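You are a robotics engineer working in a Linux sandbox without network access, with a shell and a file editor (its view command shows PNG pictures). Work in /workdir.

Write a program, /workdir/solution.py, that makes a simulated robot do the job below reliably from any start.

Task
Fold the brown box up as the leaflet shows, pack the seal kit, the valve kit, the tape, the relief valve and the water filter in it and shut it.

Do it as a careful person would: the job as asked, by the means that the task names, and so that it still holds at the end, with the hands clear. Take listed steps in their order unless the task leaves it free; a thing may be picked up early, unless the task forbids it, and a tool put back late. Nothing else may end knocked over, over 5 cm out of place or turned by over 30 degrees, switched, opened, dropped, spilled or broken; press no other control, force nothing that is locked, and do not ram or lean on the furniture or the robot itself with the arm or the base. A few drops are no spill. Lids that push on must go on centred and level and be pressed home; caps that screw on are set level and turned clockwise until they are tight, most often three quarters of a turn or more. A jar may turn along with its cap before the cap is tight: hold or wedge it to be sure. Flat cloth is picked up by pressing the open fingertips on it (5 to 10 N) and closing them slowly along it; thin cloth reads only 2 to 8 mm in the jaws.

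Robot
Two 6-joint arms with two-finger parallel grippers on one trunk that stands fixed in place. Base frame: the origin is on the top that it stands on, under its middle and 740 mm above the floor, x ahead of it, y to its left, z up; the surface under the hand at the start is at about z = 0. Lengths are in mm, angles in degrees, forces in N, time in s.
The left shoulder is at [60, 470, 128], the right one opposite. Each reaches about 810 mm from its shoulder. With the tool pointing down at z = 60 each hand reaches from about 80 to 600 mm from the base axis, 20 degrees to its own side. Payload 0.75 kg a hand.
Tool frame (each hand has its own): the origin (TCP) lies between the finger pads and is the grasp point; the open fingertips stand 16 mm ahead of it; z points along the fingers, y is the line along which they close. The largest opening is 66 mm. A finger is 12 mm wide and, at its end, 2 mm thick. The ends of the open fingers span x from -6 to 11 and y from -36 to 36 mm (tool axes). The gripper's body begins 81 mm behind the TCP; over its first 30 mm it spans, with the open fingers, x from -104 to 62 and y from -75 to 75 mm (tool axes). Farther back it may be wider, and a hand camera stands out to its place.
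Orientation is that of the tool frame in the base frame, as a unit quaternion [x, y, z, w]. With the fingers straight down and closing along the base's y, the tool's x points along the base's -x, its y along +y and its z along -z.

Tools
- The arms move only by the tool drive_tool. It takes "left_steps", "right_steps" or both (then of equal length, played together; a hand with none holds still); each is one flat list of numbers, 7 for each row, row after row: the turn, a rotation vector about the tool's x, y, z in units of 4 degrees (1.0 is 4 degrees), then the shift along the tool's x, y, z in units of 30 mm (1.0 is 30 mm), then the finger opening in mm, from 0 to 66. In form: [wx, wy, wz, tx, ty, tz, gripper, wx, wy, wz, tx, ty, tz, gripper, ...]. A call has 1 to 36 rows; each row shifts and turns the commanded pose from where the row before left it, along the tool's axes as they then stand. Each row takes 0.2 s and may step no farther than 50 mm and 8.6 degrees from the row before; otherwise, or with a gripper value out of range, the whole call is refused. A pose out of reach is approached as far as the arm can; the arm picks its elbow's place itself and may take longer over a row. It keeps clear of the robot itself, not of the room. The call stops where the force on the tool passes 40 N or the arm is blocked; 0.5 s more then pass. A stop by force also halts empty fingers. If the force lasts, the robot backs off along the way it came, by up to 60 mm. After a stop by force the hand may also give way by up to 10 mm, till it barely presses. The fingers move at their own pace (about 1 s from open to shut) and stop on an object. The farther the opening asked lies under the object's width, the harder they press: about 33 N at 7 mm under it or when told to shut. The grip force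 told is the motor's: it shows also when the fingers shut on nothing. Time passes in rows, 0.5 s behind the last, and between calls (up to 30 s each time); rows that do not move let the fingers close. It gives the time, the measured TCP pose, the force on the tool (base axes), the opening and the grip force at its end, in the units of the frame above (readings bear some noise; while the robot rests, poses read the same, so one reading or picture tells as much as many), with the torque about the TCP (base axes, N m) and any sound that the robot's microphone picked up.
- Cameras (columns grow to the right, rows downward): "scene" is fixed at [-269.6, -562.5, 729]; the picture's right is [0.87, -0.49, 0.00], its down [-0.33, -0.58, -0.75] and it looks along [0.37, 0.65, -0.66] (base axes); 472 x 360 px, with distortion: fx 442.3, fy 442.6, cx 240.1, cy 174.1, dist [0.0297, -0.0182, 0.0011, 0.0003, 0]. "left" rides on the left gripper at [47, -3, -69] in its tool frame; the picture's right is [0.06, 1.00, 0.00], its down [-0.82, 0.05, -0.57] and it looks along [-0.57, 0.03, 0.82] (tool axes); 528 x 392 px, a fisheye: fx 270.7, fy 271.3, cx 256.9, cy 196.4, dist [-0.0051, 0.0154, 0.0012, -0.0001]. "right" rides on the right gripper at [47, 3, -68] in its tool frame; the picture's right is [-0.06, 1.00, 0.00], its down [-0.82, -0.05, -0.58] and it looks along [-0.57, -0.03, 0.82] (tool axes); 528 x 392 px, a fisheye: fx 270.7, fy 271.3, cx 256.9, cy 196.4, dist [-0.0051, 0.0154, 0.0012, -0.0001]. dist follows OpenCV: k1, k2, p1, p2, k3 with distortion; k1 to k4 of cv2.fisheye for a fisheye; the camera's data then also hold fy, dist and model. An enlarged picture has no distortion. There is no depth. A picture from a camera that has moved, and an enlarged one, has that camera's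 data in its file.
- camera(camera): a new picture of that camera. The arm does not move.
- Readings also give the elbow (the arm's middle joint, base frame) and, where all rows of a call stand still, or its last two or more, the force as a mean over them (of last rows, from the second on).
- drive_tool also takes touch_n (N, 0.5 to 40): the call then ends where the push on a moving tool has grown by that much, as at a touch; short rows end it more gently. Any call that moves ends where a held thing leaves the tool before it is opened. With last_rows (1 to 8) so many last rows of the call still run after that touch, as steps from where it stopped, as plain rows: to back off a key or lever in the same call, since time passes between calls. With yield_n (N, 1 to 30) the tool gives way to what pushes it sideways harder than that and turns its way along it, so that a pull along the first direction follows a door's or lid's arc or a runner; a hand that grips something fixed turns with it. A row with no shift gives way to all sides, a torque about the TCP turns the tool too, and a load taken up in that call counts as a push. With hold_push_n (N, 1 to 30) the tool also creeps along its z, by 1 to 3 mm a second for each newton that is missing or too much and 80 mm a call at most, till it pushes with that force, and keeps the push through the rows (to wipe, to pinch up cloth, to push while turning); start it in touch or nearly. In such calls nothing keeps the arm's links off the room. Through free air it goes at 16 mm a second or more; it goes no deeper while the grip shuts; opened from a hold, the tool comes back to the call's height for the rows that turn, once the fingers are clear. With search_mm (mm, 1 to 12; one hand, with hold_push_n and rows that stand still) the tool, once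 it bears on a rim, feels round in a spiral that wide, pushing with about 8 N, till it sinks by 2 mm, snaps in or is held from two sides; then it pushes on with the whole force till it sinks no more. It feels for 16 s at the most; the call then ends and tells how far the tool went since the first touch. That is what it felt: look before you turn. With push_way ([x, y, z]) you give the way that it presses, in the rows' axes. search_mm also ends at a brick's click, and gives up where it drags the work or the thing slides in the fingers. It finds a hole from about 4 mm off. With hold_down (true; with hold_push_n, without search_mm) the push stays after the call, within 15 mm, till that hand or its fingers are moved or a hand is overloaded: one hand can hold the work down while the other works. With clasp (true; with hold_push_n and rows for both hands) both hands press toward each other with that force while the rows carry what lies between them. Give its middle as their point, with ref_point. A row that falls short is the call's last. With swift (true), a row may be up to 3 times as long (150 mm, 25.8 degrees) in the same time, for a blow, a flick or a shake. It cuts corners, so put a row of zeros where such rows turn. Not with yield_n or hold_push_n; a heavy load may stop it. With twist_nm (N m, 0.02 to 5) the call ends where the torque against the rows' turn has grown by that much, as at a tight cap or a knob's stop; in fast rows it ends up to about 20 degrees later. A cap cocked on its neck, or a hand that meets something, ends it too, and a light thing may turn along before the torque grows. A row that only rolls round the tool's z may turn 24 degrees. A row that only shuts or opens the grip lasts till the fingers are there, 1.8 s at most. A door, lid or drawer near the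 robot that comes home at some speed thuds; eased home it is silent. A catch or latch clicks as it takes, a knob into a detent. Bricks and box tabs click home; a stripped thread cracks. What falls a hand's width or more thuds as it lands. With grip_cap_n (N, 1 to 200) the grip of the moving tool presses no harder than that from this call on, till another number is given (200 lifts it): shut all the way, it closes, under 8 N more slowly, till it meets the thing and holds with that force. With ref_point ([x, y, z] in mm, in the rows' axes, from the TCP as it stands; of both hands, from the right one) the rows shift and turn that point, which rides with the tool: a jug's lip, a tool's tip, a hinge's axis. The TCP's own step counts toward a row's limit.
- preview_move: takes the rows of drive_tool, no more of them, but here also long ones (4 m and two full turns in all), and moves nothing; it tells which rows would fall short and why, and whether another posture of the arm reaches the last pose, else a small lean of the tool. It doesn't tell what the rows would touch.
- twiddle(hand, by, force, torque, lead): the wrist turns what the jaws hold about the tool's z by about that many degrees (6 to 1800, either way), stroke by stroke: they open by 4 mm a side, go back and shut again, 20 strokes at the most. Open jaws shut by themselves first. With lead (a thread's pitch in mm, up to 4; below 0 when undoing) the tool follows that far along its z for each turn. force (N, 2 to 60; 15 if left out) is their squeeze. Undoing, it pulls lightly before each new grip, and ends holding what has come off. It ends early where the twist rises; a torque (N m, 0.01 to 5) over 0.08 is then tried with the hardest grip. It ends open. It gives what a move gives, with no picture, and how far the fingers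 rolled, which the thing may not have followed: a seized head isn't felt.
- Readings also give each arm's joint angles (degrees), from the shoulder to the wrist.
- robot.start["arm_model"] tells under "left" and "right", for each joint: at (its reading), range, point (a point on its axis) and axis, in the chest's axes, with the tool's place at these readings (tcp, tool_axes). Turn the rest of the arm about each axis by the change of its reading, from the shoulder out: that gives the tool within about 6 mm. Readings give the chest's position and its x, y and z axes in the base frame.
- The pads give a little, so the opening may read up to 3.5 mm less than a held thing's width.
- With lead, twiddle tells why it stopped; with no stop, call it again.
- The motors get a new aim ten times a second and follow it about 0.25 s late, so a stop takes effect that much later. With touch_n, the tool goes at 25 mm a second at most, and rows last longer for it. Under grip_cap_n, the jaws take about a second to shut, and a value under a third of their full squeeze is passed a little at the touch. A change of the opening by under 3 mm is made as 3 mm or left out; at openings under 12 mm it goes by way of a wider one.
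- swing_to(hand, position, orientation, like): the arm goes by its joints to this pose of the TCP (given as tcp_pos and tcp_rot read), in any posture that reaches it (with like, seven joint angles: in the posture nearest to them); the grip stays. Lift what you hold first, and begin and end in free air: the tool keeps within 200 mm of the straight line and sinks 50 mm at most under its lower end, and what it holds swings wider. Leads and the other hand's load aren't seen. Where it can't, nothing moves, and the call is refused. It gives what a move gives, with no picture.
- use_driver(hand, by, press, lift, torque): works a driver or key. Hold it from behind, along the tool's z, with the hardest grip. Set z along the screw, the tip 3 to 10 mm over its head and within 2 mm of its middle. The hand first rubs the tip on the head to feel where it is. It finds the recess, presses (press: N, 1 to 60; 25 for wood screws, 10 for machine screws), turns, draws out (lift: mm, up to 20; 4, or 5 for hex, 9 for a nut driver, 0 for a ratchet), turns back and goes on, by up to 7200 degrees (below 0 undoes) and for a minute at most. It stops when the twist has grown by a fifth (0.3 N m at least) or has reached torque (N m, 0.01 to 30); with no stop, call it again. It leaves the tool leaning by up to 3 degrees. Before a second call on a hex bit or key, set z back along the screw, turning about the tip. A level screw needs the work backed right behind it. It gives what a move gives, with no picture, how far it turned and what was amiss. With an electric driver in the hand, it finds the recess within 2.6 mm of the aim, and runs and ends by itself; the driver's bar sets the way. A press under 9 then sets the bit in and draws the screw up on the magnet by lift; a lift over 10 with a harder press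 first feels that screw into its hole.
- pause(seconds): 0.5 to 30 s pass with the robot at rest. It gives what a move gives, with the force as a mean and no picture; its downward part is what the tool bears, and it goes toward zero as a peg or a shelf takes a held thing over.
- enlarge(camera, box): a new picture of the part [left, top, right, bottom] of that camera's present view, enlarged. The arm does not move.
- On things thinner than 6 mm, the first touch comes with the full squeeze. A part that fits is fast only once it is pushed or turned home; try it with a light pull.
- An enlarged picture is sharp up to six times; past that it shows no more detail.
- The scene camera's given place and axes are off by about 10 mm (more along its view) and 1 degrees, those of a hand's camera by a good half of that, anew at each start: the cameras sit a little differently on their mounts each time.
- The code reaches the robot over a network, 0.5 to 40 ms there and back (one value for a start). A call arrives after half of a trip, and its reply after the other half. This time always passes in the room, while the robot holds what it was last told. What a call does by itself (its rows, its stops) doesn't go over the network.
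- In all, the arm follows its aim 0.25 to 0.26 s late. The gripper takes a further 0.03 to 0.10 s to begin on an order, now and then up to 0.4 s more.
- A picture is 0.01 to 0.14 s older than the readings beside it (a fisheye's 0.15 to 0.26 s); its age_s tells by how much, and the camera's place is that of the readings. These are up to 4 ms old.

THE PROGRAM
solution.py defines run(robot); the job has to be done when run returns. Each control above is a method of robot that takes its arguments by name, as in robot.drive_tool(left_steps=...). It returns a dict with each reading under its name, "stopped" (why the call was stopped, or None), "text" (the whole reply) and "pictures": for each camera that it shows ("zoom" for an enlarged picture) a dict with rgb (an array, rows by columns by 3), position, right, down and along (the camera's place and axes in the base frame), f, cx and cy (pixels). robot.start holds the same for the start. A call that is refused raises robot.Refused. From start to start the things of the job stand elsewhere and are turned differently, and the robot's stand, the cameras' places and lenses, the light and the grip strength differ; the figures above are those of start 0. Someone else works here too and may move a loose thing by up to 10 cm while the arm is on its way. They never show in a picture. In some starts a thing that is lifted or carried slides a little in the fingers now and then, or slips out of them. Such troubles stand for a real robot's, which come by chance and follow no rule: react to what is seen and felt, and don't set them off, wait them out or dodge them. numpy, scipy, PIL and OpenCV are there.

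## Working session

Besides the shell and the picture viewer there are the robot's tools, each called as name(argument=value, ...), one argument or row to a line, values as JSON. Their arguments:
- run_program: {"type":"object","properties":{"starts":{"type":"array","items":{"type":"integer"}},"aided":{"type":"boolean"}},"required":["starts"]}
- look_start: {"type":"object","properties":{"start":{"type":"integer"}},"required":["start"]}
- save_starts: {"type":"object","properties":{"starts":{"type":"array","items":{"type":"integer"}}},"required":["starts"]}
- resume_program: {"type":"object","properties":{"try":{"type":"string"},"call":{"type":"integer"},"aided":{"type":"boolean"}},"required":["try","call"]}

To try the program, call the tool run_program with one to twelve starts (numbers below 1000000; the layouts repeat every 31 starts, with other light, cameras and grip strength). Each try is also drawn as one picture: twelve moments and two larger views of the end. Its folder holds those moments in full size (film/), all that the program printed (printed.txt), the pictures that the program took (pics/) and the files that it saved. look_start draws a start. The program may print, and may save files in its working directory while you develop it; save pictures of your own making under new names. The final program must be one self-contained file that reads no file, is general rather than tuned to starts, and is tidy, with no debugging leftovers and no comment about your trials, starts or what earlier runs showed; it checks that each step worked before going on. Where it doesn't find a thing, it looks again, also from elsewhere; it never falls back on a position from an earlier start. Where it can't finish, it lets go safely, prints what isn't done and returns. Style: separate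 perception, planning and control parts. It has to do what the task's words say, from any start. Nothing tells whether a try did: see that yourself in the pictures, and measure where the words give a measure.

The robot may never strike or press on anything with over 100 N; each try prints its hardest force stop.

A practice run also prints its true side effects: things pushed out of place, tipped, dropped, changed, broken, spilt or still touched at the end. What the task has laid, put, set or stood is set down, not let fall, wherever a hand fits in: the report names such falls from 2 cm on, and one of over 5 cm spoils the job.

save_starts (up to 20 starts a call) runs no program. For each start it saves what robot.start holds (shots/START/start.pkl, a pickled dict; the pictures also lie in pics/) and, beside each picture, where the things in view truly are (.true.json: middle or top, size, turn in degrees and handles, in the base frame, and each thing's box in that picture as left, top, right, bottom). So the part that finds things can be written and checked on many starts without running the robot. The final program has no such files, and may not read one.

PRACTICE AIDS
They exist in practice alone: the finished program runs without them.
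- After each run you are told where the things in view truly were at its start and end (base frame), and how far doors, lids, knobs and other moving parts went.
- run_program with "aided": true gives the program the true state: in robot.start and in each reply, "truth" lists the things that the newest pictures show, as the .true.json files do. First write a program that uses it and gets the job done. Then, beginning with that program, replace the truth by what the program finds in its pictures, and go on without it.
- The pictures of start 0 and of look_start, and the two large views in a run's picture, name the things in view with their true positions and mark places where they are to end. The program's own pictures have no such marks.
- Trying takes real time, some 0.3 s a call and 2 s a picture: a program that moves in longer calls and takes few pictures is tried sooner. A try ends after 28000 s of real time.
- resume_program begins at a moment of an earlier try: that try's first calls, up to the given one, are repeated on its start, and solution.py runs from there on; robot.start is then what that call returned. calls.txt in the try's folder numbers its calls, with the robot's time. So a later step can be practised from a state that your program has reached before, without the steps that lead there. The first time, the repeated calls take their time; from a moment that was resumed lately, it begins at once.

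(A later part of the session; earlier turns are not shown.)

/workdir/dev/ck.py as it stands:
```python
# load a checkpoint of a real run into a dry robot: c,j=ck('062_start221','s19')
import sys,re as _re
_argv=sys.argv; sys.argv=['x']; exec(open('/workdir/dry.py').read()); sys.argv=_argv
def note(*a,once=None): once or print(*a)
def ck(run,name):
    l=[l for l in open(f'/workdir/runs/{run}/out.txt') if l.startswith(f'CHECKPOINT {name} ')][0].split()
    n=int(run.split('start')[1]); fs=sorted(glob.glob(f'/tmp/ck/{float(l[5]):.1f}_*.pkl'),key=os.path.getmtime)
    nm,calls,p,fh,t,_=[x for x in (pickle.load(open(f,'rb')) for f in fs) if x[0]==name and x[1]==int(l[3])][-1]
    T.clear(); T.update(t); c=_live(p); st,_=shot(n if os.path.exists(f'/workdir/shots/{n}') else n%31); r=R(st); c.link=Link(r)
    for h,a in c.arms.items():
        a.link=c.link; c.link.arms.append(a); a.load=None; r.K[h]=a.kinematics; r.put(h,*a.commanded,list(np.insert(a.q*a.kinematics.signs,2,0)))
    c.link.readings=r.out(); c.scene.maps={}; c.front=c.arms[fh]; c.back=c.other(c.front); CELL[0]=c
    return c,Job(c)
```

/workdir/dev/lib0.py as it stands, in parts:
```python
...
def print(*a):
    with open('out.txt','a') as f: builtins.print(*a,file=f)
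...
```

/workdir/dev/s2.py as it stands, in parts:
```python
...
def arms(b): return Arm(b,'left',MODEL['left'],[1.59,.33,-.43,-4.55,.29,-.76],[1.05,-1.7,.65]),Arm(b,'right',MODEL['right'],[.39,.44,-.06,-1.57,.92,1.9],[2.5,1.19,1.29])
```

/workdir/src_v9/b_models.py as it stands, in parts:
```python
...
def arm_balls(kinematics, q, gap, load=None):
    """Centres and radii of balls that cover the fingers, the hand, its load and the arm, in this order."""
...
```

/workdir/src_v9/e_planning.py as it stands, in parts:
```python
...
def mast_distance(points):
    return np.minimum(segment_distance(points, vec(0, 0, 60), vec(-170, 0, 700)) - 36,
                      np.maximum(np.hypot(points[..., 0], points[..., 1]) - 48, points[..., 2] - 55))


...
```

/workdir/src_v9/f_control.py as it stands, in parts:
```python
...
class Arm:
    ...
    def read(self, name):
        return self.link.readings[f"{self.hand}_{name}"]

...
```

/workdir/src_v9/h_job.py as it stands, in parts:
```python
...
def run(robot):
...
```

```bash
cd /workdir && sed -n 1,330p src/h_job.py
```

```text
# ======================================================================================
# The job
# ======================================================================================

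@dataclass(frozen=True)
class Step:
    """A part of the job: what puts the box in place for it, what does it, and the creases in doubt if it fails."""
    name: str
    place: Callable
    act: Callable
    doubtful: list


class Job:
    """The steps of the leaflet, the packing and the shutting."""

    BRACE = vec(-0.55, -0.55, 0)        # the holding hand's push for each newton of the folding hand's
    REAR_SPOTS = [vec(x, y, CARD) for x in (-55, -30, 0, 30, 55) for y in (20, 35, 45)]
    # The angle to lift to, the squeeze on the edge at the start and at the end, and the same for the fingers' lean.
    SIDE_LIFTS = ((23, (23, 20), (3, -8)), (46, (20, 12), (6, 5)), (23, (26, 23), (0, -9)), (46, (24, 12), (6, 2)),
                  (23, (29, 26), (3, -8)), (46, (24, 12), (8, 8)))
    LIFTING_LEANS = ((8, 8), (6, 6), (-5, -5), (4, 4), (3, -8), (0, 0))
    LOWERING_STYLES = list(itertools.product((1, -1), (10, 0), (0, -10, 10, -20, 20)))
    LOCKED = {"front": 90, "rim": 82, "inner": 98}

    def __init__(self, cell):
        self.cell = cell
        self.mirror = np.sign(cell.back.kinematics.shoulder[1])
        self.far, self.near = ("right", "left") if self.mirror > 0 else ("left", "right")
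        self.packed = {}        # places of the spares that are in, in the box's frame

    @property
    def box(self):
        return self.cell.box

    def expect(self, angles):
        self.cell.room.box = self.box.folded(angles)

    def station(self, x, y, yaw):
        """The box at a place that is given as for a lid that points to the robot's left."""
        yaw = self.box.yaw + wrap(90 - self.mirror * (90 - yaw) - self.box.yaw)
        return replace(self.box, x=x, y=self.mirror * y, yaw=yaw)

    def take_stand(self, styles, motion, spots, press, boxes, spared, folders=None):
        """Brings one hand over the start of a motion while the other presses the base down at one of the spots.

        Gives the hand that is to move and the style of motion that suits it.
        """
        cell, motions, plans = self.cell, [motion(style) for style in styles], []
        bracing = 0.75 * max((self.BRACE * aim.force for aim in motions[0]), key=np.linalg.norm) - 1.3 * press * Z
        for folder in folders or (cell.back, cell.front):
            holder = cell.other(folder)
            holds = pressing_aims(boxes[0], spots, holder.kinematics.shoulder)
            holding = [[aim, replace(aim, force=bracing)] for aim in holds]
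            merit, chosen, hold = best_pair(cell.assess(folder, motions, boxes[:1]),
                                            cell.assess(holder, holding, boxes, spared))
            plans.append((merit, chosen, folder, holder, holds[hold]))
            if merit > 12:
                break
        merit, chosen, folder, holder, hold = max(plans, key=lambda plan: plan[0])
        if merit < -6:
            raise Trouble("the hands have no room to work together")
        cell.approach({folder: motions[chosen][0], holder: hold.moved(20 * Z)})
        self.hold(holder, carried(hold, boxes[0], self.box), press)
        return folder, styles[chosen]

    @staticmethod
    def hold(holder, aim, press):
        holder.follow([aim.moved(3 * Z), aim.moved(ZERO, speed=20), aim.moved(ZERO, force=-press * Z)])

    def bear_down(self, holder, press):
        """Presses harder until the force is read: an arm that is stretched out gives more than otherwise."""
        self.cell.wait()
        lacking = np.clip(1.3 * (press - holder.read("wrist_force")[2]), 0, 14)
        holder.shift(ZERO, force=holder.aim.force - lacking * Z)
        show(holder, "bears", "x")

    @staticmethod
    def spots_facing(side):
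        """Places on the base in line with a push on the middle of a side."""
        return [PANELS[side].spot(-inside, 0, CARD) for inside in (105, 120, 135, 150)]

    @staticmethod
    def check_grip(arm, name, least=0.8, most=6.0):
        if not least < arm.read("finger_gap") < most:
            raise Trouble(f"the {name} is not between the fingers")

    def work(self, folder, aims, speed=60.0):
        """Moves the folding hand while the holding hand leans against its push, as far as it has strength and room."""
        holder, steps, against = self.cell.other(folder), folder.steps_along(aims, speed), []
        for q, aim in steps:
            outline = folder.outline_at(q, folder.gap, aim.force)
            for share in (1, 0.92, 0.85, 0.77, 0.7, 0.55, 0.4, 0.2):
                braced = replace(holder.aim, force=holder.aim.force * Z + share * self.BRACE * aim.force)
                if holder.strength(braced) >= 1 and holder.outline_at(holder.q, holder.gap, braced.force).apart(outline) > 1:
                    break
            note("brace", share, once=share == 1)
            against.append((holder.q, braced))
        return play({folder: steps, holder: against})

    def withdraw(self, heights):
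        """Lifts hands straight up to the given heights."""
        play({arm: arm.steps_along([arm.aim.moved(ZERO), arm.aim.moved(max(0, z - arm.aim.point[2]) * Z)], 100)
              for arm, z in heights.items()})

    def lift_edge(self, folder, aims):
        """Runs `lifting_aims` at the height at which the finger feels the table, and lets go."""
        folder.follow([aims[0].moved(5 * Z), aims[0]])
        level = np.clip(folder.miss()[2], -2, 3) * Z
        show(folder, "down")
        self.work(folder, [replace(aims[1], point=aims[1].point + level)])
        show(folder, "push")
        self.work(folder, [replace(aim, point=aim.point + level) for aim in aims[2:]])
        show(folder, "lift")
        self.work(folder, [aim.moved(12 * unit(aims[0].point - aims[1].point)) for aim in aims[:3:-1]], 90)

    def overfold(self, folder, name, style):
        """Pushes a side far over, holds it until the crease has set and backs off along the same way."""
        aims, outward = folding_aims(self.box, name, *style, 156), self.box.axes @ vec(*PANELS[name].outward, 0)
        folder.follow([aims[0].moved(12 * outward + 12 * Z)], rest=3)
        self.work(folder, [aims[0].moved(7 * outward)] + aims)
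        show(folder, "over")
        unloaded = folder.bias
        for _ in range(3):
            self.cell.wait(2)
            folder.trim()
            self.work(folder, aims[-1:])
        show(folder, "held")
        self.expect({name: 91, **{ear: -36 for ear in PANELS if PANELS[ear].parent == name}})
        aims = folding_aims(self.box, name, *style, 156)
        self.work(folder, [aim.moved(4 * outward) for aim in aims[::-3]] + [aims[0].moved(12 * outward + 30 * Z)], 90)
        folder.bias = unloaded

    def draw(self, spot, goal):
        """The back hand presses on a spot of the flat blank and draws it along."""
        cell, arm, box = self.cell, self.cell.back, self.box
        holds = pressing_aims(box, [spot], arm.kinematics.shoulder)
        merits, _ = cell.assess(arm, [[aim, carried(aim, box, goal)] for aim in holds])
        note("draw", round(merits.max(), 1), vec(goal.x, goal.y, goal.yaw))
        hold = holds[merits.argmax()]
        cell.approach({arm: hold.moved(20 * Z), cell.front: cell.resting(cell.front)})
        self.hold(arm, hold, 18)
        there = carried(hold, box, goal)
        arm.follow([replace(there, force=6 * unit(there.point - hold.point) - 18 * Z)], 30, rest=2)
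        show(arm, "drawn")
        self.withdraw({arm: 90})
        cell.room.box = goal
        cell.measure(slack=12)

    def draw_out(self):
        """Brings the flat blank to where both hands have room for its far side."""
        room, spot = self.cell.room, vec(125 * self.mirror, 55, CARD)
        askew = self.station(0, 0, 0).yaw - self.box.yaw
        if self.mirror * askew > 13:
            goal = slewed(self.box, spot, 0.7 * askew)
            if room.things_distance(EDGES.place(goal)[0]).min() > 16:
                self.draw(spot, goal)
        for _ in range(3):
            box = self.box
            wish = self.station(np.clip(box.x, 94, 200), np.clip(self.mirror * box.y, 60, 180), 0)
            goal = flat_berth(room, replace(wish, yaw=box.yaw), f"{self.far} side")
            if box.off(goal) < 15 and -10 < box.x - goal.x < 8:
                return
            self.draw(BLANK_MIDDLE, goal)

    def lift_side(self, name):
        """Short lifts that roll with the edge start the crease; once the edge rests off the table, a long one holds."""
        cell = self.cell

        def lifting(side, angle, squeeze, leans):
            flat = self.box.folded({name: np.clip(self.box.angles[name], 0, angle / 8)})
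            push = lifting_aims(flat, name, name, side, angle, (1, 1), leans)[1]
            return lifting_aims(flat, name, name, side, angle, np.minimum(squeeze, cell.back.strength(push)), leans)

        def motion(side):
            first, second = (lifting(side, *lift) for lift in self.SIDE_LIFTS[:2])
            return [first[0].moved(28 * Z)] + first[::9] + second[::9]

        folder, side = self.take_stand((1, -1), motion, self.spots_facing(name), 30, [self.box], [], [cell.back])
        self.bear_down(cell.front, 27)
        cell.measure()
        for lift in self.SIDE_LIFTS:
            self.lift_edge(folder, lifting(side, *lift))
            self.expect({name: 0.38 * lift[0]})
            cell.measure([name])
            if lift[0] > 30 and self.box.angles[name] > 11:
                self.withdraw({cell.front: 25, folder: 60})
                return
        raise Trouble(f"the {name} does not rise")

    def fold_side(self, name):
        """Leaflet step 2."""
        cell = self.cell
        if self.box.angles[name] < 11:
            self.lift_side(name)

        def motion(style):
            aims = folding_aims(self.box, name, *style, 156)[::3]
            return [aims[0].moved(12 * self.box.axes @ vec(*PANELS[name].outward, 0) + 28 * Z)] + aims

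        folder, style = self.take_stand(list(itertools.product((0, -15, 15), (1, -1))), motion, self.spots_facing(name),
                                        27, [self.box, self.box.folded({name: 156})], [])
        for enough in (82, 62, 62):
            self.overfold(folder, name, style)
            cell.measure([name])
            if self.box.angles[name] > enough:
                self.expect({name: 92})
                self.withdraw({cell.other(folder): 25, folder: 75})
                return
        raise Trouble(f"the {name} does not stand")

    def fold_ear(self, name):
        """Leaflet step 3."""
        cell, wall = self.cell, PANELS[name].parent
        up = vec(*PANELS[wall].outward, 0)

        def plan(index):
            box = self.box.folded({name: max(0, self.box.angles[name])})
            grip = pinching_aims(box, name, [PANELS[name].spot(44, 0) + 7 * up], -up)[index]
            out, inner = box.directions(name)
            return (grip.moved(-24 * inner - 8 * out, gap=OPEN), replace(grip, gap=40.0),
                    [carried(grip, box, there, name) for there in passing(box, {name: 154}, 23)])

        def motion(index):
            astride, _, turning = plan(index)
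            return [astride.backed(40)] + turning[:1] + turning[2::4]

        spots = [vec(x, y, CARD) for x in (-45, 0, 45) for y in (-165, -110, -50, 0, 50, 110)]
        folder, index = self.take_stand(range(10), motion, spots, 18,
                                        [self.box.folded({name: angle}) for angle in (0, 154)], STANDING)
        astride, grip, turning = plan(index)
        folder.follow([astride.backed(30), astride, grip])
        folder.grip(0, grip_cap_n=10)
        show(folder, "grip")
        self.expect({name: (max(0, self.box.angles[name]) + 45) % 135})     # where to feel for it next, if it is lost
        self.check_grip(folder, name)
        level = np.clip(folder.miss()[2], 0, 5)
        turning = [aim.moved((level + 2.5) * sin(aim.box.angles[name]) * Z) for aim in turning]
        self.work(folder, turning)
        cell.wait(6)
        show(folder, "held")
        self.check_grip(folder, name)
        self.expect({name: 89})
        folder.follow([aim for aim in turning[::-1] if aim.box.angles[name] > 88])
        folder.grip(26, grip_cap_n=200)
        folder.follow([folder.aim.backed(45)], 100)
        self.withdraw({cell.other(folder): 25})
        cell.measure()

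    def lift_front(self):
        """Leaflet step 4."""
        cell = self.cell
        if sliding_room(cell.room, self.box, vec(self.box.x, self.box.y, self.box.yaw)[None], FRONT)[0] < 6:
            self.slide_to(170, 200, 0, FRONT, 6)

        def lifting(box, side, lean=(8, 8)):
            if box.point("inner", free_edge("inner"))[2] < 11:
                return lifting_aims(box.folded({"front": 0}), "front", "inner", side, 42, (14, 9), lean)
            return lifting_aims(box, "front", "inner", side, 84, (5, 0), (26, 26), OPEN)

        def motion(side):
            aims = lifting(self.box, side)
            return [aims[0].moved(25 * Z)] + aims[::4] + lifting(self.box.folded({"front": 9}), side)[::4]

        folder, side = self.take_stand((1, -1), motion, self.REAR_SPOTS, 22, [self.box], STANDING, [cell.front])
        for lean in self.LIFTING_LEANS:
            self.lift_edge(folder, lifting(self.box, side, lean))
            self.expect({"front": 40 if folder.gap else 9})
            cell.measure(["front"])
            if self.box.angles["front"] > 30:
                self.withdraw({cell.back: 70, folder: 75})
                return
        raise Trouble("the front wall does not rise")

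    def roll_front(self):
        """Leaflet steps 5 and 6."""
        cell, outward = self.cell, self.box.axes @ -Y

        def motion(side):
            return [rolling_aims(self.box, side)[0].moved(16 * outward + 5 * Z)] + rolling_aims(self.box, side)[::3]

        folder, side = self.take_stand((1, -1), motion, self.REAR_SPOTS, 22, [self.box], STANDING, [cell.front])
        cell.measure([], ["front"])
        aims = rolling_aims(self.box, side)
        folder.follow([aims[0].moved(7 * outward)])
        self.work(folder, aims[:6])
        self.work(folder, aims[6:], 30)
        show(folder, "rolled")
        self.expect(self.LOCKED)
        clicks = 0
        for lean in (0, 9) * 5:
            if clicks < 2:
                clicks += folder.follow([latching_aim(self.box, side, lean)], 8, rest=2).count("click")
                show(folder, lean)
        folder.grip(30)
        self.withdraw({cell.back: 70, folder: 70})
        cell.measure(["front"] if clicks < 2 else [])
        if self.box.angles["front"] < 82:
            self.expect({"rim": 45, "inner": 55})
            raise Trouble("the tabs have not clicked home")
        self.expect(self.LOCKED)

    def take_front(self):
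        """The front hand pinches the double wall."""
        cell, arm = self.cell, self.cell.front

        def motion(side):
            grip = Aim(self.box.at(0, -78, 28), across(self.box, "front", 2, side), 30.0)
            return [grip.backed(40), grip]

        side = cell.choose(arm, (1, -1), motion)
        cell.approach({arm: motion(side)[0]})
        arm.follow(motion(side))
        arm.grip(0)
        self.check_grip(arm, "front wall", 5, 13)
        return motion(side)[1]

    def draw_lid_up(self):
        """The back hand takes the lid of the rocked box by its flap and swings it up."""
        cell, holder, folder = self.cell, self.cell.front, self.cell.back

        def motion(style):
            aims = drawing_aims(self.box, *style)
            return [aims[0].backed(40)] + aims

        style = cell.choose(folder, list(itertools.product((0, -60, 60), range(10), (18, 28))), motion)
        cell.approach({folder: motion(style)[0]}, ["back"])
        grip, *aims = drawing_aims(self.box, *style)
```

```bash
cd /workdir && sed -n 330,730p src/h_job.py
```

```text
        grip, *aims = drawing_aims(self.box, *style)
        folder.follow([grip])
        folder.grip(0)
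        show(folder, "grip")
        self.check_grip(folder, "flap")
        together({folder: aims, holder: [replace(carried(holder.aim, self.box, aim.box), force=aim.force * vec(-1, -1, 0))
                                         for aim in aims]}, 70)
        cell.wait(5)
        show(folder, "up")
        self.check_grip(folder, "flap")
        self.release_panel(folder, "flap", {"back": 42, "lid": self.box.angles["lid"], "flap": 0})

    def raise_back(self):
        """Leaflet step 7. The front hand keeps hold of the box and rocks it, which takes the lid off the table."""
        cell, holder = self.cell, self.cell.front
        cell.travel({cell.back: cell.resting(cell.back)})
        hold, level = replace(self.take_front(), gap=None), self.box
        cell.room.box = level.tipped(-20, "front")
        try:
            holder.follow([carried(hold, level, self.box)], 15)
            show(holder, "rocked")
            self.draw_lid_up()
        except Trouble:
            cell.let_go(cell.back)
            cell.room.box = level
            raise
        finally:
            holder.follow([hold], 30)
        holder.grip(30)
        self.withdraw({holder: 70})
        cell.measure(["lid"], slack=8)
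        if self.box.angles["back"] < 15 or self.box.lid_slope < 32:
            raise Trouble("the back wall does not stand")

    def press_base(self):
        """The front hand holds the box down near its back wall, leaning out of the other hand's way."""
        cell, arm, box = self.cell, self.cell.front, self.box
        if arm.aim.force[2] < -20:
            return
        holds = [aim for aim in pressing_aims(box, [vec(0, 60, CARD)], arm.kinematics.shoulder)
                 if aim.tool[:, 2] @ box.axes @ Y > 0.33]
        hold = holds[cell.assess(arm, [[aim] for aim in holds], spared=HINGES)[0].argmax()]
        cell.approach({arm: hold.backed(40)})
        self.hold(arm, carried(hold, box, self.box), 31)
        cell.measure([], ["back", "lid"])

    def turn_panel(self, folder, name, grip, stages, seconds, resting):
        """Pinches a panel, takes it through the stages, holds it there and lets it go where it rests."""
        box = self.box
        folder.follow([grip])
        folder.grip(0)
        show(folder, "grip")
        self.check_grip(folder, name)
        self.work(folder, [carried(grip, box, there, name) for there in stages])
        self.cell.wait(seconds)
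        show(folder, "held")
        self.check_grip(folder, name)
        self.release_panel(folder, name, resting)

    def release_panel(self, folder, name, resting):
        """Takes a held panel to where it rests and lets it go."""
        held = folder.aim
        folder.follow([carried(held, held.box, there, name) for there in passing(held.box, resting, 8)])
        self.cell.room.box = folder.aim.box
        folder.grip(30)
        folder.follow([folder.aim.backed(32)])
        show(folder, "off")

    def raise_wing(self, name):
        cell, folder, box = self.cell, self.cell.back, self.box
        stages, out = passing(box, {name: 116}, 19), PANELS[name].outward[0]
        grips = [replace(grip, gap=50.0) for grip in
                 pinching_aims(box, name, [vec(out * 134, 257, 0)], -Y, -out * vec(-8, 0, 6, 13, 25))]
        grip = grips[cell.choose(folder, range(len(grips)), lambda index: [grips[index].backed(40)] + [
            carried(grips[index], box, there, name) for there in stages[::3]])]
        cell.travel({folder: grip.backed(40)})
        folder.trim()
        self.turn_panel(folder, name, grip, stages, 4, {name: 65})

    def fold_wing(self, name):
        """Leaflet step 8, first half."""
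        if self.box.lid_slope < 28:
            self.cell.let_go(self.cell.front)
            self.raise_back()
        self.press_base()
        if self.box.angles[name] < 50:
            self.raise_wing(name)
        cell, folder = self.cell, self.cell.back
        aims = creasing_aims(self.box, name, *cell.choose(folder, list(itertools.product((1, -1), (2, 8))),
                                                          lambda style: creasing_aims(self.box, name, *style)))
        cell.travel({folder: aims[0]})
        folder.trim()
        self.work(folder, aims[:4])
        show(folder, "swept")
        self.work(folder, aims[4:])
        cell.wait(6)
        show(folder, f"flat {folder.read('finger_gap')} {folder.read('finger_force')}")
        self.check_grip(folder, name, most=9)
        folder.grip(22)
        self.work(folder, [aim.moved(ZERO) for aim in aims[3::-1]])
        show(folder, "out")
        self.expect({name: 101})
        cell.measure([name], ["back", "lid"])
        if self.box.angles[name] < 80:
            raise Trouble(f"the {name} has sprung back")

    def turn_flap(self, goals, seconds, resting):
        """Takes the flap to one of these sets of angles, the earlier the better."""
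        cell, folder, box = self.cell, self.cell.back, self.box

        def plan(style):
            along, index, goal = style
            grip = pinching_aims(box, "flap", [vec(along, 316, 0)], -Y, (0, -18, 18))[index]
            return replace(grip, gap=50.0), passing(box, goals[goal], 16)

        def motion(style):
            grip, stages = plan(style)
            return [grip.backed(40)] + [carried(grip, box, there, "flap") for there in stages[::3]]

        styles = list(itertools.product((0, -45, 45), range(6), range(len(goals))))
        grip, stages = plan(cell.choose(folder, styles, motion, costs=[0.8 * goal for _, _, goal in styles]))
        cell.travel({folder: grip.backed(40)})
        folder.trim()
        self.turn_panel(folder, "flap", grip, stages, seconds, resting)
        cell.measure(["lid"])

    def fold_flap(self):
        """Leaflet step 8, second half. The lid is laid back meanwhile, which spares the wrist."""
        cell = self.cell
        self.press_base()
        self.turn_flap([{"flap": 112, "back": back} for back in (30, 22, 12)], 6,
                       {"flap": 62, "back": self.box.angles["back"]})
        if self.box.angles["flap"] < 35:
            raise Trouble("the flap has sprung back")
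        cell.front.follow([cell.front.aim.moved(ZERO), cell.front.aim.backed(40)])
        cell.travel({cell.back: cell.resting(cell.back)})

    def reach_for(self, name, place):
        """Brings the open front hand over a spare and looks again from there; gives the aim to take it at."""
        cell, arm = self.cell, self.cell.front

        def taking(side):
            return taking_aim(place, cell.room.level(place), side, min(OPEN, SPARES[name].size[1] + 20),
                              arm.kinematics.shoulder)

        for _ in range(4):
            place = replace(place, yaw=self.box.yaw + 90) if name == "tape" else place
            side = cell.choose(arm, (1, -1), lambda side: [taking(side).backed(75), taking(side).backed(40)], HINGES)
            cell.travel({arm: taking(side).backed(75, gap=OPEN)})
            arm.trim()
            cell.wait()
            seen = cell.spot_spare(name, [cell.look(arm)], place, 110)
            if not seen:
                place = cell.hunt_spare(name)
                continue
            before, place = place, replace(seen, yaw=place.yaw + (name != "tape") * wrap(seen.yaw - place.yaw, 180))
            if place.off(before) < 25:
                return taking(side)
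        raise Trouble(f"the {name} does not stay under the hand")

    def stow(self, name):
        """Carries the held spare to its berth and sets it down; gives the berth in the base frame."""
        cell, arm, width = self.cell, self.cell.front, SPARES[name].size[1]
        berth = free_berth(name, self.packed)

        def motion(side):
            put = taking_aim(self.box.carrying(berth), CARD, side, width + 8, arm.kinematics.shoulder)
            return [put.backed(by, gap=None) for by in (70, 12, 0)]

        for _ in range(3):
            planned, arm.load = self.box, None
            side = cell.choose(arm, (1, -1), lambda side: [replace(aim, gap=width + 8) for aim in motion(side)], HINGES)
            arm.load = SPARES[name]
            cell.travel({arm: motion(side)[0]})
            cell.measure(slack=2)
            self.check_grip(arm, name, width - 8, width + 8)
            if self.box.off(planned) < 12:
                break
        self.set_down(motion(side)[2])
        return self.box.carrying(berth)

    def set_down(self, put):
        """From above the aim, the front hand lowers its load there and leaves it."""
        arm = self.cell.front
        arm.trim()
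        arm.follow([put.backed(70), put.backed(12)])
        arm.trim()
        arm.follow([put], 20)
        gap, arm.load = min(OPEN, arm.read("finger_gap") + 10), None
        show(arm, "put", "x")
        arm.grip(gap, grip_cap_n=200)
        arm.follow([put.backed(70)], 100, rest=1)

    def pack(self, name):
        cell, arm, width = self.cell, self.cell.front, SPARES[name].size[1]
        place = cell.find_spare(name)
        if wall_room(name, self.box.within(place)) < 0:
            take = self.reach_for(name, place)
            arm.follow([take.backed(40), take.backed(25), replace(take, speed=40)], 100)
            arm.grip(0, grip_cap_n=20)
            show(arm, "took", "x")
            self.check_grip(arm, name, width - 8, width + 8)
            arm.load = SPARES[name]
            arm.shift(50 * Z, 100, gap=None)
            try:
                berth = self.stow(name)
            except Trouble:
                if arm.load and arm.grip(0) > width - 8:
                    arm.shift(max(0, 70 - arm.aim.point[2]) * Z, gap=None)
                    cell.travel({arm: take.backed(70, gap=None)})
                    self.set_down(replace(take, gap=None))
                raise
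            place = cell.spot_spare(name, [cell.look(arm)], berth, 20, 0.35) or cell.hunt_spare(name)
            if not cell.room.holds(place):
                raise Trouble(f"the {name} is not in the box")
        self.packed[name] = self.box.within(place)

    def tuck_lid(self):
        """The back hand lowers the lid; the front hand backs the box up, then bends the flap in."""
        cell, presser, tucker = self.cell, self.cell.back, self.cell.front
        cell.travel({tucker: cell.resting(tucker)})
        cell.measure([], ["back", "lid"])
        if self.box.lid_slope < 32:     # too low for a finger to get behind it
            self.turn_flap([{"flap": 52, "lid": 8, "back": back} for back in (70, 60, 50, 40)], 2,
                           {"flap": 60, "lid": 11, "back": 32})

        def lowering():
            return passing(self.box, {"back": 90}, 5) + passing(self.box.folded({"back": 90}), {"lid": 64}, 9)[1:]

        def tucking():
            bending = passing(lowering()[-1], {"flap": 112}, 7)
            return bending + passing(bending[-1], {"lid": 80, "flap": 104}, 5)[1:]

        def stop(style):
            return Aim(self.box.at(0, -89, 38), self.box.axes @ facing(turn(X, style[0]) @ -Z, style[1] * X), 50.0)

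        stand = cell.choose(tucker, list(itertools.product((45, 38, 56, 31), (1, -1))), lambda style: [
            replace(stop(style), box=lowering()[-1])] + tucking_aims(tucking(), stop(style).tool)[::3])
        style = cell.choose(presser, self.LOWERING_STYLES, lambda style: lowering_aims(lowering(), *style))
        behind = 20 * self.box.axes @ Y + 22 * (self.box.lid_slope > 90) * Z
        cell.approach({presser: lowering_aims(lowering(), *style)[0].moved(behind), tucker: stop(stand).backed(20)})
        tucker.follow([stop(stand)], 40)
        aims = lowering_aims(lowering(), *style)
        presser.follow(aims[:5], 40)
        show(presser, "part")
        if not cell.shows(lowering()[4]):
            raise Trouble("the lid has not come along")
        for part in (aims[5:9], aims[9:12], aims[12:]):
            presser.trim()
            presser.follow(part, 40)
            show(presser, "part")
        presser.trim()
        cell.room.box = lowering()[-1]
        tucker.follow([stop(stand).backed(40), tucking_aims(tucking(), tucker.aim.tool)[0].backed(35)])
        tucker.trim()
        cell.measure([], ["lid", "flap"])
        aims = tucking_aims(tucking(), tucker.aim.tool)
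        tucker.follow(aims[:7], 25)
        show(tucker, "tucked")
        together({tucker: aims[7:], presser: lowering_aims(tucking()[7:], *style)}, 20)
        show(presser, "in")
        tucker.shift(-30 * self.box.axes @ Y + 15 * Z)
        self.expect({"back": 90, "lid": 84, "flap": 92})
        return style

    def shut(self):
        """Leaflet step 9."""
        cell, presser = self.cell, self.cell.back

        def home(style):
            return lowering_aims([self.box.folded({"back": 90, "lid": 91})], *style)[0]

        if self.box.lid_slope < 167:
            style = self.tuck_lid()
        else:
            style = cell.choose(presser, self.LOWERING_STYLES, lambda style: [home(style)])
            cell.approach({presser: home(style).moved(65 * Z + 8 * self.box.axes @ Y)})
            presser.shift(-40 * Z)
        for push in (0, 5):
            presser.follow([replace(home(style), force=home(style).force - push * Z)], 20, rest=2)
            show(presser, "home")
            if presser.miss()[2] < 1.5:
                break
        self.expect({"back": 89, "lid": 91, "flap": 90})
        presser.follow([presser.aim.moved(ZERO), presser.aim.backed(70)], 30)
        cell.rest()
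        cell.wait(5)
        cell.measure(["lid"])
        if self.box.lid_slope < 175:
            raise Trouble("the lid is not down")

    def slide_to(self, x, y, yaw, rising, slack):
        """Takes the box by its far side and slides it to where the `rising` panels have room, unless it is about there."""
        cell, arm, wall = self.cell, self.cell.back, f"{self.far} side"
        goal = berth(cell.room, self.station(x, y, yaw), STANDING + rising)
        if self.box.off(goal) < slack:
            return
        places = sliding_way(cell.room, goal, [name for name in HINGES
                                               if self.box.point(name, PANELS[name].spot(30, 0))[2] > 4])

        def motion(index):
            grip = pinching_aims(self.box, wall, [PANELS[wall].spot(31, along) for along in (0, -30, 30)],
                                 -vec(*PANELS[wall].outward, 0))[index]
            return [grip.backed(45), grip] + [carried(grip, self.box, there.folded({wall: 94}), wall) for there in places]

        index = cell.assess(arm, [motion(index) for index in range(30)])[0].argmax()
        cell.approach({arm: motion(index)[0], cell.front: cell.resting(cell.front)})
        above, grip, *way = motion(index)
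        arm.follow([above.backed(-10), grip])
        arm.grip(0)
        self.check_grip(arm, wall)
        arm.follow([aim.moved(Z, gap=None) for aim in (grip, *way)], 70)
        show(arm, "slid")
        arm.grip(grip.gap)
        cell.room.box = goal
        arm.follow([arm.aim.backed(45)], 100)
        cell.measure(slack=8)
        if self.box.off(goal) > 16:
            raise Trouble("the box has not come along")

    def carry_to(self, x, y, yaw, slack):
        """Takes the box by its front wall and slides it to a place, unless it is within the slack of it."""
        cell, arm = self.cell, self.cell.front
        goal = berth(cell.room, self.station(x, y, yaw), HINGES)
        if self.box.off(goal) < slack:
            return
        cell.let_go(arm)
        cell.travel({cell.back: cell.resting(cell.back)})
        self.take_front()
        for _ in range(3):
            arm.follow([carried(arm.aim, self.box, there) for there in sliding_way(cell.room, goal, HINGES)], 30)
            cell.room.box = goal
            cell.measure(slack=8)
            if self.box.off(goal) < 7:
                break
        arm.grip(30)
        self.withdraw({arm: 70})
        cell.measure([], ["back", "lid"])
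        if self.box.off(goal) > 20:
            raise Trouble("the box has not come along")

    def steps(self):
        near, far = self.near, self.far
        ears = [f"{near} front ear", f"{near} back ear", f"{far} back ear", f"{far} front ear"]
        clear_of_mast = partial(self.slide_to, 168, 220, 0, [])
        clear_of_arm = partial(self.slide_to, 175, 30, 5, HINGES)
        turned, square = partial(self.carry_to, 170, 36, 11), partial(self.carry_to, 175, 30, 4)
        return [Step(f"fold the {far} side up", self.draw_out, partial(self.fold_side, f"{far} side"), [f"{far} side"]),
                Step(f"fold the {near} side up", partial(clear_of_mast, 12), partial(self.fold_side, f"{near} side"),
                     [f"{near} side"]),
                *[Step(f"fold the {ear} in", partial(clear_of_mast, 40), partial(self.fold_ear, ear), []) for ear in ears],
                Step("fold the front wall up", partial(clear_of_mast, 50), self.lift_front, ["front"]),
                Step("roll the front wall over and lock it", partial(clear_of_arm, 15), self.roll_front, FRONT),
                Step("fold the back wall up", partial(clear_of_arm, 15), self.raise_back, ["lid"]),
                *[Step(f"fold the {side} wing in", partial(turned, slack), partial(self.fold_wing, f"{side} wing"),
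                       ["lid", f"{side} wing"]) for side, slack in ((near, 11), (far, 20))],
                Step("fold the flap in", partial(square, 12), self.fold_flap, ["lid"]),
                *[Step(f"pack the {name}", partial(square, 22), partial(self.pack, name), []) for name in SPARES],
                Step("shut the lid", partial(square, 25), self.shut, ["lid"])]

    def attempt(self, step, tries=5):
        """Runs a step. Where it fails, lets go, looks at the box and runs it again, at length from the arms' rest."""
        for left in reversed(range(tries)):
            try:
                step.place()
                return step.act()
            except Trouble as trouble:
                trace(trouble)
                if not left:
                    raise
                print(f"Trying again: {trouble}.")
                self.cell.let_go(*self.cell.arms.values())
                self.cell.measure(step.doubtful, slack=8)
                if left < tries - 1:
                    with suppress(Trouble):
                        self.cell.rest()


def run(robot):
    cell = Cell(robot)
    undone = ["fold the box", "pack it", "shut it"]
    try:
        cell.get_ready()
        job = Job(cell)
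        undone = [step.name for step in job.steps()]
        for step in job.steps():
            job.attempt(step)
            undone.remove(step.name)
        print("The box is folded, packed and shut.")
    except Trouble as trouble:
        cell.let_go(*cell.arms.values())
        with suppress(Trouble):
            cell.rest()
        print(f"Stopped because {trouble}. Not done: {'; '.join(undone)}.")
```

```bash
cd /workdir && cat /tmp/t18.py; cat /tmp/t6.py; cat /tmp/pairs.sh; cat dev/dbg.py; cat dev/e.py; cat mk.sh
```

```text
import sys
exec(open('/workdir/dev/ck.py').read())
for run,ckn,cs in(('072_start433','cal',(131,132)),):
    c,j=ck(run,ckn)
    LOG_,P=pickle.load(open(f'/workdir/runs/{run}/log.pkl','rb'))
    calls=[int(l.split()[0]) for l in open(f'/workdir/runs/{run}/calls.txt') if 'drive_tool' in l]
    for n,e in zip(calls,LOG_):
        if n in cs:
            for q in e['right'][:2]:
                a,ra=arm_balls(c.arms['right'].kinematics,q,66); d=mast_distance(a)-ra; print(n,d.argmin(),a[d.argmin()],d.min())
# least commanded mast distance that did not trip the guard
for run in sorted(glob.glob('/workdir/runs/071_*')):
    st,_=shot(int(run.split('start')[1])%31); K={h:Kinematics(st['arm_model'][h],vec(*st['chest position'])) for h in('left','right')}
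    LOG_,P=pickle.load(open(f'{run}/log.pkl','rb')); best=(99,)
    for e in LOG_:
        for h in e:
            a,ra=arm_balls(K[h],e[h][1],30); d=mast_distance(a)-ra; best=min(best,(round(d.min(),1),int(d.argmin()),tuple(np.round(a[d.argmin()]).tolist())))
    print(run[-3:],best)
import sys
run,a,b=sys.argv[1],int(sys.argv[2]),int(sys.argv[3]); _r=run
exec(open('/workdir/dev/ck.py').read())
st,tr=shot(int(_r.split('start')[1])%31); K={h:Kinematics(st['arm_model'][h],vec(*st['chest position'])) for h in('left','right')}
LOG_,P=pickle.load(open(f'/workdir/runs/{_r}/log.pkl','rb'))
calls=[int(l.split()[0]) for l in open(f'/workdir/runs/{_r}/calls.txt') if 'drive_tool' in l]
for n,e in zip(calls,LOG_):
    if int(sys.argv[2])<=n<=int(sys.argv[3]):
        s=f'{n} '
        for h in (sys.argv[4:] or e):
            q=e[h][0]; tcp,tool=K[h].forward(q)
            s+=f"{h[0]} tip{tcp+tool@TIP} lean{np.degrees(np.arccos(-tool[2,2])):.0f} q{np.round(q)} dq{e[h][1]-q} ff{e[h][3]} F{np.array(e[h][6])} | "
        print(' '.join(s.split()))
cd /workdir; UP=1 ./dryall.sh "$@" >/dev/null; cat /tmp/a.txt /tmp/b.txt | awk '/^==/{printf "\n%s:",$2} /^pair/{if($2>-50)printf " (%d %d %d)",$2,$3,$4} /^brace/{if($2<m||!m)m=$2} /^CHECKPOINT s/{printf " b%s |",m; m=0} /^EXC|^TROUBLE/{printf " %s",substr($0,1,60)}'; echo

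import pickle,time,os,traceback,builtins
np.set_printoptions(precision=1,suppress=True,linewidth=200)
VIEWS=[]; T={}; LOG=[]; CALLS=[0]; CELL=[None]; PICS=[]; SEEN=[]
_LAST=[None]
def note(*a,once=None):
    if once or (once is False and _LAST[0]==a): return
    _LAST[0]=a if once is False else None
    with open('out.txt','a') as f: builtins.print(*a,file=f)
def _truth(r):
    if 'truth' in r: SEEN[:]=[t['name'].replace('brown box ','') for t in r['truth']]
    for t in r.get('truth',[]): T[t['name'].replace('brown box ','')]=t
_call=Link.call
def _dcall(self,name,**k):
    r=_call(self,name,**k); CALLS[0]+=1; _truth(r); c=CELL[0]
    if 'left_tcp_pos' in r:
        extra=[l for l in r['text'].split('\n') if l and not l.startswith(('time','left_','right_','chest','left joints','right joints','stops so far'))]
        if extra and 'DRY' not in globals(): note('  !',[e[:230] for e in extra])
        if c and name=='drive_tool': LOG.append({h:(a.read_joints(),a.kinematics.inverse(*a.commanded,a.q),a.lead.copy(),a.aim.force,a.kinematics.weight_levers(a.q),len(k.get(h+'_steps',[]))//7,a.read('wrist_force')) for h,a in c.arms.items()})
    return r
Link.call=_dcall
def _wrapview(f):
    def g(self,*a,**k):
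        v=f(self,*a,**k); d=dict(v.__dict__,maps={}); d['rgb']=np.round(v.rgb*np.minimum(1,255/np.maximum(v.rgb.max(-1,keepdims=True),1))).astype(np.uint8); b=self.room.box
        PICS.append((d,(b.x,b.y,b.yaw,dict(b.angles)),dict(T),list(SEEN),CALLS[0])); return v
    return g
Cell.look=_wrapview(Cell.look); Cell.zoom=_wrapview(Cell.zoom)
NAMES={'front':'front wall','rim':'wall top','inner':'inner wall','back':'back wall','flap':'lid flap','left wing':'left lid wing','right wing':'right lid wing'}
def true_angles(): return {n:T[NAMES.get(n,n)]['now'] for n in HINGES if NAMES.get(n,n) in T}
def true_box():
    b=T['brown box']; return Box(*b['centre'][:2],b['yaw']).folded(true_angles())
def short(n): return ''.join(w[0] for w in n.split()) if ' ' in n else n
def state():
    if 'brown box' not in T: return ''
    b=T['brown box']
    return f"[{b['centre'][0]:.0f} {b['centre'][1]:.0f} {b['yaw']:.0f}"+(f" t{b['tilt']}" if b.get('tilt') else '')+"] "+' '.join(f"{short(n)}{'=' if NAMES.get(n,n) in SEEN else '~'}{a:.0f}" for n,a in true_angles().items() if abs(a)>.5 and not(true_angles().get('inner',0)>85 and n in STANDING+FRONT and abs(a-90)<3))
def show(arm,tag='',only=None):
    c=CELL[0]; B=c.box; s=state()
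    if only: s=' '.join(w for w in s.split() if w[0] in '[-0123456789t' or w.replace('~','=').split('=')[0] in only.split())
    f=lambda v:' '.join(f'{x:.1f}' for x in v)
    note(f"{str(tag):6} #{CALLS[0]} {arm.hand[0]} ({f(B.local(arm.pose(arm.aim.contact).point))}) e({f(arm.miss()@B.axes)}) F({' '.join(f'{x:.0f}' for x in vec(*arm.read('wrist_force'))@B.axes)}) g{arm.read('finger_gap'):.0f}",s)
def key(r): return '_'.join(f'{v:.0f}' for v in r['left_tcp_pos']+r['right_tcp_pos'])
def _plain(o):
    if type(o).__module__==Box.__module__: return {'__c':type(o).__name__,'d':{k:_plain(v) for k,v in o.__dict__.items() if k not in('link','front','back','frames','maps')}}
    if isinstance(o,dict): return {k:_plain(v) for k,v in o.items()}
    if isinstance(o,list): return [_plain(v) for v in o]
    return o
def _live(o):
    if isinstance(o,dict) and '__c' in o:
        x=object.__new__(globals()[o['__c']]); x.__dict__.update({k:_live(v) for k,v in o['d'].items()}); return x
    if isinstance(o,dict): return {k:_live(v) for k,v in o.items()}
    if isinstance(o,list): return [_live(v) for v in o]
    return o
def checkpoint(c,name):
    r=c.link.call('pause',seconds=0.5); note('CHECKPOINT',name,'call',CALLS[0],'t',r['time'],state())
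    os.makedirs('/tmp/ck',exist_ok=True)
    pickle.dump((name,CALLS[0],_plain(c),c.front.hand,dict(T),np.r_[r['left_tcp_pos'],r['right_tcp_pos'],r['time']]),open(f"/tmp/ck/{r['time']:.1f}_{key(r)}.pkl",'wb'))
def restore(robot):
    import glob
    r=robot.start; k=np.r_[r['time'],r['left_tcp_pos'],r['right_tcp_pos']]
    f=min(glob.glob('/tmp/ck/*.pkl'),key=lambda f:np.abs(np.array([float(x) for x in f[8:-4].split('_')])-k).sum()-1e-6*os.path.getmtime(f))
    name,CALLS[0],p,fh,t,_=pickle.load(open(f,'rb')); T.update(t); c=_live(p); c.link=Link(robot)
    for a in c.arms.values(): a.link=c.link; c.link.arms.append(a); a.load=None
    c.scene.maps={}; c.front=c.arms[fh]; c.back=c.other(c.front); note('RESUMED',name,f,k); return c,name
def aided_room(c):
    for n,a in(('box leaflet','leaflet'),('spares board','board')):
        if n in T: setattr(c.room,a,Placed(*T[n]['centre'][:2],T[n]['yaw']))
    if c.room.leaflet is None and abs(wrap(c.box.yaw))<90: c.room.leaflet=Placed(385,85,-90)
def run(robot):
    t=time.time(); _truth(robot.start)
    try:
        if robot.start['time']<1: c,name=Cell(robot),None
        else: c,name=restore(robot)
        CELL[0]=c; exp(c,name)
    except Exception: note('EXC',' < '.join(f'{f.name}:{f.lineno}' for f in traceback.extract_tb(__import__('sys').exc_info()[2])[::-1]),traceback.format_exc().strip().split(chr(10))[-1])
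    finally:
        pickle.dump((LOG,PICS),open('log.pkl','wb')); note('real',round(time.time()-t),'cpu',round(time.process_time()),state())
def setup(c):
    c.get_ready(); c.off=vec(c.box.x,c.box.y,c.box.yaw)-vec(*T['brown box']['centre'][:2],T['brown box']['yaw']) if T else None
    note('ready',c.off,*[(a,vec(*astuple(getattr(c.room,a)))-(vec(*T[n]['centre'][:2],T[n]['yaw']) if n in T else 0)) for n,a in(('box leaflet','leaflet'),('spares board','board'))])
    checkpoint(c,'cal')
def trace(t): note('TROUBLE',f'#{CALLS[0]}',str(t)[:90],'|',' < '.join(f.name for f in traceback.extract_tb(t.__traceback__)[:0:-1]),state())
from dataclasses import astuple
def inst():
    if 'DRY' in globals(): return int(os.environ.get('I',0))
    for i in range(99):
        try: os.mkdir(f'/tmp/inst/{i}'); note('instance',i); return i
        except FileExistsError: pass
_measure=Cell.measure
USE_TRUTH=False
def _dmeasure(c,doubtful=(),loose=(),*a,**k):
    if 'DRY' in globals(): return
    r=_measure(c,doubtful,loose,*a,**k); b=c.box; ta=true_angles()
    if not T: return note(f"meas #{CALLS[0]} t{c.link.readings['time']:.0f}",vec(b.x,b.y,b.yaw),*[f"{short(n)} {b.angles[n]:.0f}" for n in (*doubtful,*loose)])
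    d=vec(b.x,b.y,b.yaw)-vec(*T['brown box']['centre'][:2],T['brown box']['yaw'])-c.off; d[2]=wrap(d[2])
    note(f"meas #{CALLS[0]} t{c.link.readings['time']:.0f}",d,*[f"{short(n)} {b.angles[n]:.0f}/{ta.get(n,-99):.0f}" for n in (*doubtful,*loose)])
    bad={n:ta[n] for n in (*doubtful,*loose) if NAMES.get(n,n) in SEEN and abs(ta[n]-b.angles[n])>6}
    if USE_TRUTH and bad: note('  BAD',bad); c.room.box=b.folded(bad)
    return r
Cell.measure=_dmeasure
def go(c,at,upto=99):
    if at is None: setup(c)
    j=Job(c); first=0 if at in(None,'cal') else int(at[1:])+1 if at[0]=='s' else 99
    for i,st in enumerate(j.steps()):
        if first<=i<=upto: j.attempt(st); checkpoint(c,f's{i}')
    return j
def peek(c,arm,tag,at=(0,-40,30),w=380,only=None):
    c.zoom(c.box.at(*at),w); show(arm,tag,only)
def why(c,arm,m,box=None,spared=()):
    P=Planner(arm,c.room); box=box or c.box; out=[]
    for q,aim in zip(arm.joints_for(m),m):
        o=arm.outline_at(q,aim.gap or 0); ce,ra=o.true,o.radii; nf=2*len(FINGER_BALLS)
        box=aim.box or box; o=c.other(arm).outline(); oc,orr=o.true,o.radii
        d={'other':(cdist(ce,oc)-orr).min(1)-5-ra,'thing':c.room.things_distance(ce)-ra,'room':c.room.distance(ce)-ra,'plinth':(c.room.plinth_distance(ce)-ra)[:-LINK_BALLS],'box':np.r_[box.distance(ce[:nf],spared)+8,box.distance(ce[nf:])]-ra,'table':np.r_[np.full(nf,99),ce[nf:,2]]-ra}
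        k=min(d,key=lambda k:d[k].min()); e=P.ease(q[None])[0]
        out.append((f"{k}{d[k].argmin()}:{d[k].min():.0f}" if d[k].min()<18 else '.')+(f"/e{e:.0f}" if e<-2 else ''))
    note('why',arm.hand[0],*out)
_ts=Job.take_stand
def _dts(self,styles,motion,spots,press,boxes,spared,*a):
    if os.environ.get('WHY'):
        for s in styles[:int(os.environ['WHY'])]:
            for arm in(self.cell.back,self.cell.front): why(self.cell,arm,motion(s),boxes[0])
    return _ts(self,styles,motion,spots,press,boxes,spared,*a)
Job.take_stand=_dts
_ch=Cell.choose
def _dch(c,arm,styles,motion,spared=(),**k):
    if os.environ.get('CH'):
        for s in styles[:int(os.environ['CH'])]: note(s); why(c,arm,motion(s),None,spared)
    return _ch(c,arm,styles,motion,spared,**k)
Cell.choose=_dch
def exp(c,at):
    j=go(c,at,int(os.environ.get('UP',99)))
cd /workdir; cat src/*.py dev/dbg.py dev/e.py > solution.py; rm -rf /tmp/inst; mkdir -m 777 /tmp/inst
```

```bash
cd /workdir && cat > /tmp/t19.py <<'E'
import sys
exec(open('/workdir/dev/ck.py').read())
for run,cs in(('073_start437',(47,48,49,50)),('073_start439',(40,41)),('073_start443',(54,55,73,74,75,76)),('073_start461',(38,39,40,41,42))):
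    c,j=ck(run,'cal')
    LOG_,P=pickle.load(open(f'/workdir/runs/{run}/log.pkl','rb'))
    calls=[int(l.split()[0]) for l in open(f'/workdir/runs/{run}/calls.txt') if 'drive_tool' in l]
    for n,e in zip(calls,LOG_):
        if n in cs:
            s=f'{run[-3:]} {n} '
            for q in e['right'][:2]:
                a,ra=arm_balls(c.arms['right'].kinematics,q,66); d=mast_distance(a)-ra; s+=f'{d.argmin()} {a[d.argmin()]} r{ra[d.argmin()]} {d.min():.1f} q{np.round(q)} | '
            print(' '.join(s.split()),e['right'][3],e['right'][6])
E
python3 /tmp/t19.py; grep -n "def arm_balls" -A32 src/b_models.py; grep -n "BALLS" src/b_models.py | head
```

```text
437 47 46 [ 36.8 -14.1 229.7] r34.0 10.4 q[93. 47. 59. 0. 50. -1.] | 46 [ 34.3 -12.8 211.3] r34.0 3.1 q[93. 49. 60. 0. 52. -1.] | [  0.   0. -30.] [-0.4, 6.2, 16.9]
437 49 46 [ 37.3 -14.1 229.6] r34.0 10.8 q[93. 47. 59. 1. 50. -1.] | 46 [ 34.3 -12.3 201.4] r34.0 0.5 q[93. 50. 61. 0. 53. -1.] | [  0.    0.  -42.5] [-0.4, 5.4, 18.7]
437 50 46 [ 37.3 -14.1 229.6] r34.0 10.8 q[93. 47. 59. 1. 50. -1.] | 46 [ 34.3 -12.3 201.4] r34.0 0.5 q[93. 50. 61. 0. 53. -1.] | [  0.    0.  -42.5] [0.1, 6.2, 16.8]
439 40 45 [ 38.7 20.4 193. ] r34.0 4.4 q[93. 46. 68. -4. 32. -0.] | 45 [ 36. 19.5 172.9] r34.0 -3.3 q[93. 48. 69. -3. 35. -0.] | [  0.   0. -30.] [0.9, -1.2, 8.9]
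439 41 45 [ 38.6 20.7 193.3] r34.0 4.5 q[93. 46. 67. -4. 33. -0.] | 45 [ 36. 19.5 172.9] r34.0 -3.3 q[93. 48. 69. -3. 35. -0.] | [  0.   0. -30.] [0.7, -3.1, 8.4]
443 54 44 [ 54.5 24.6 188.4] r38.0 15.1 q[91. 38. 80. 4. 26. -4.] | 37 [47.6 43.6 33.2] r14.0 2.6 q[91. 39. 82. 3. 28. -3.] | [  0.   0. -30.] [0.1, 1.8, 10.2]
443 55 44 [ 54.5 24.6 188.4] r38.0 15.1 q[91. 38. 80. 4. 26. -4.] | 37 [47.6 43.6 33.2] r14.0 2.6 q[91. 39. 82. 3. 28. -3.] | [  0.   0. -30.] [-0.4, 1.3, 10.2]
443 73 44 [ 54.5 26.5 188.7] r38.0 15.7 q[91. 38. 80. 3. 26. -3.] | 36 [-4.2 77.7 80. ] r22.0 7.8 q[90. 40. 81. 4. 28. -3.] | [  0.   0. -30.] [-1.2, 1.2, 14.3]
443 75 44 [ 54.8 26.7 188.9] r38.0 16.2 q[91. 38. 80. 3. 26. -3.] | 36 [-4.3 71.4 64.8] r22.0 1.5 q[90. 41. 82. 4. 29. -3.] | [  0.   0. -44.] [-0.6, 1.5, 14.2]
443 76 44 [ 54.8 26.6 188.9] r38.0 16.1 q[91. 38. 80. 3. 26. -3.] | 36 [-4.3 71.4 64.8] r22.0 1.5 q[90. 41. 82. 4. 29. -3.] | [  0.   0. -44.] [-0.6, 1.7, 15.2]
461 38 45 [ 34. 23.1 219.5] r34.0 7.4 q[93. 44. 64. -0. 48. 0.] | 45 [ 31.6 23.8 199.8] r34.0 0.6 q[93. 46. 65. -0. 50. 0.] | [  0.   0. -30.] [-0.2, 2.2, 16.1]
461 40 45 [ 34.3 23.2 219.8] r34.0 7.7 q[93. 44. 64. -0. 48. -0.] | 45 [ 31.6 23.9 187.8] r34.0 -2.3 q[93. 47. 66. -0. 51. 0.] | [  0.    0.  -43.9] [-0.6, -0.5, 17.4]
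461 41 45 [ 34.3 23.2 219.8] r34.0 7.7 q[93. 44. 64. -0. 48. -0.] | 45 [ 31.6 23.9 187.8] r34.0 -2.3 q[93. 47. 66. -0. 51. 0.] | [  0.    0.  -43.9] [-0.4, 4.6, 20.5]
461 42 45 [ 34.3 23.2 219.8] r34.0 7.7 q[93. 44. 64. -0. 48. -0.] | 45 [ 31.6 23.9 187.8] r34.0 -2.3 q[93. 47. 66. -0. 51. 0.] | [  0.    0.  -43.9] [0.3, 5.7, 20.0]
16:def arm_balls(kinematics, q, gap, load=None):
17-    """Centres and radii of balls that cover the fingers, the hand, its load and the arm, in this order."""
18-    finger = FINGER_BALLS + vec(0, gap / 2, 0, 0)
19-    held = [(x * (load.size[0] / 2 - 8), y * (load.size[1] / 2 - 8), 11, 10)
20-            for x in (-1, -0.5, 0, 0.5, 1) for y in (-1, 1)] if load else []
21-    hand = np.vstack([finger, finger * vec(1, -1, 1, 1), BODY_BALLS, *held])
22-    elbow, wrist, tcp, tool, _ = kinematics.links(q)
23-    elbow, wrist = elbow[..., None, :], wrist[..., None, :]
24-    along = np.linspace(0.15, 1, 6)[:, None]
25-    centres = np.concatenate([tcp[..., None, :] + hand[:, :3] @ np.swapaxes(tool, -1, -2),
26-                              wrist + along * (elbow - wrist),
27-                              elbow + along * (kinematics.shoulder - elbow)], -2)
28-    return centres, np.r_[hand[:, 3], np.full(6, 34.0), np.full(6, 45.0)]
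29-
30-
31-CARD = 3.0                          # thickness of the card
32-BLANK_MIDDLE = vec(0, 52, CARD)     # about which the flat blank's weight lies
33-BLANK_SPREAD = 170.0                # how far from there, in the mean
34-
35-
36-@dataclass(frozen=True)
37-class Panel:
38-    """A rigid part of the blank, in the flat blank's frame: x to its right, y toward its lid."""
39-    parent: str
40-    hinge: tuple            # a point of its crease
41-    outward: tuple          # direction from the crease across the panel
42-    outline: tuple
43-
44-    @property
45-    def axis(self):
46-        return vec(self.outward[1], -self.outward[0], 0)
47-
48-    @property
4:BODY_BALLS = np.array(
8:FINGER_BALLS = np.array(
13:LINK_BALLS = 12
18:    finger = FINGER_BALLS + vec(0, gap / 2, 0, 0)
21:    hand = np.vstack([finger, finger * vec(1, -1, 1, 1), BODY_BALLS, *held])
```

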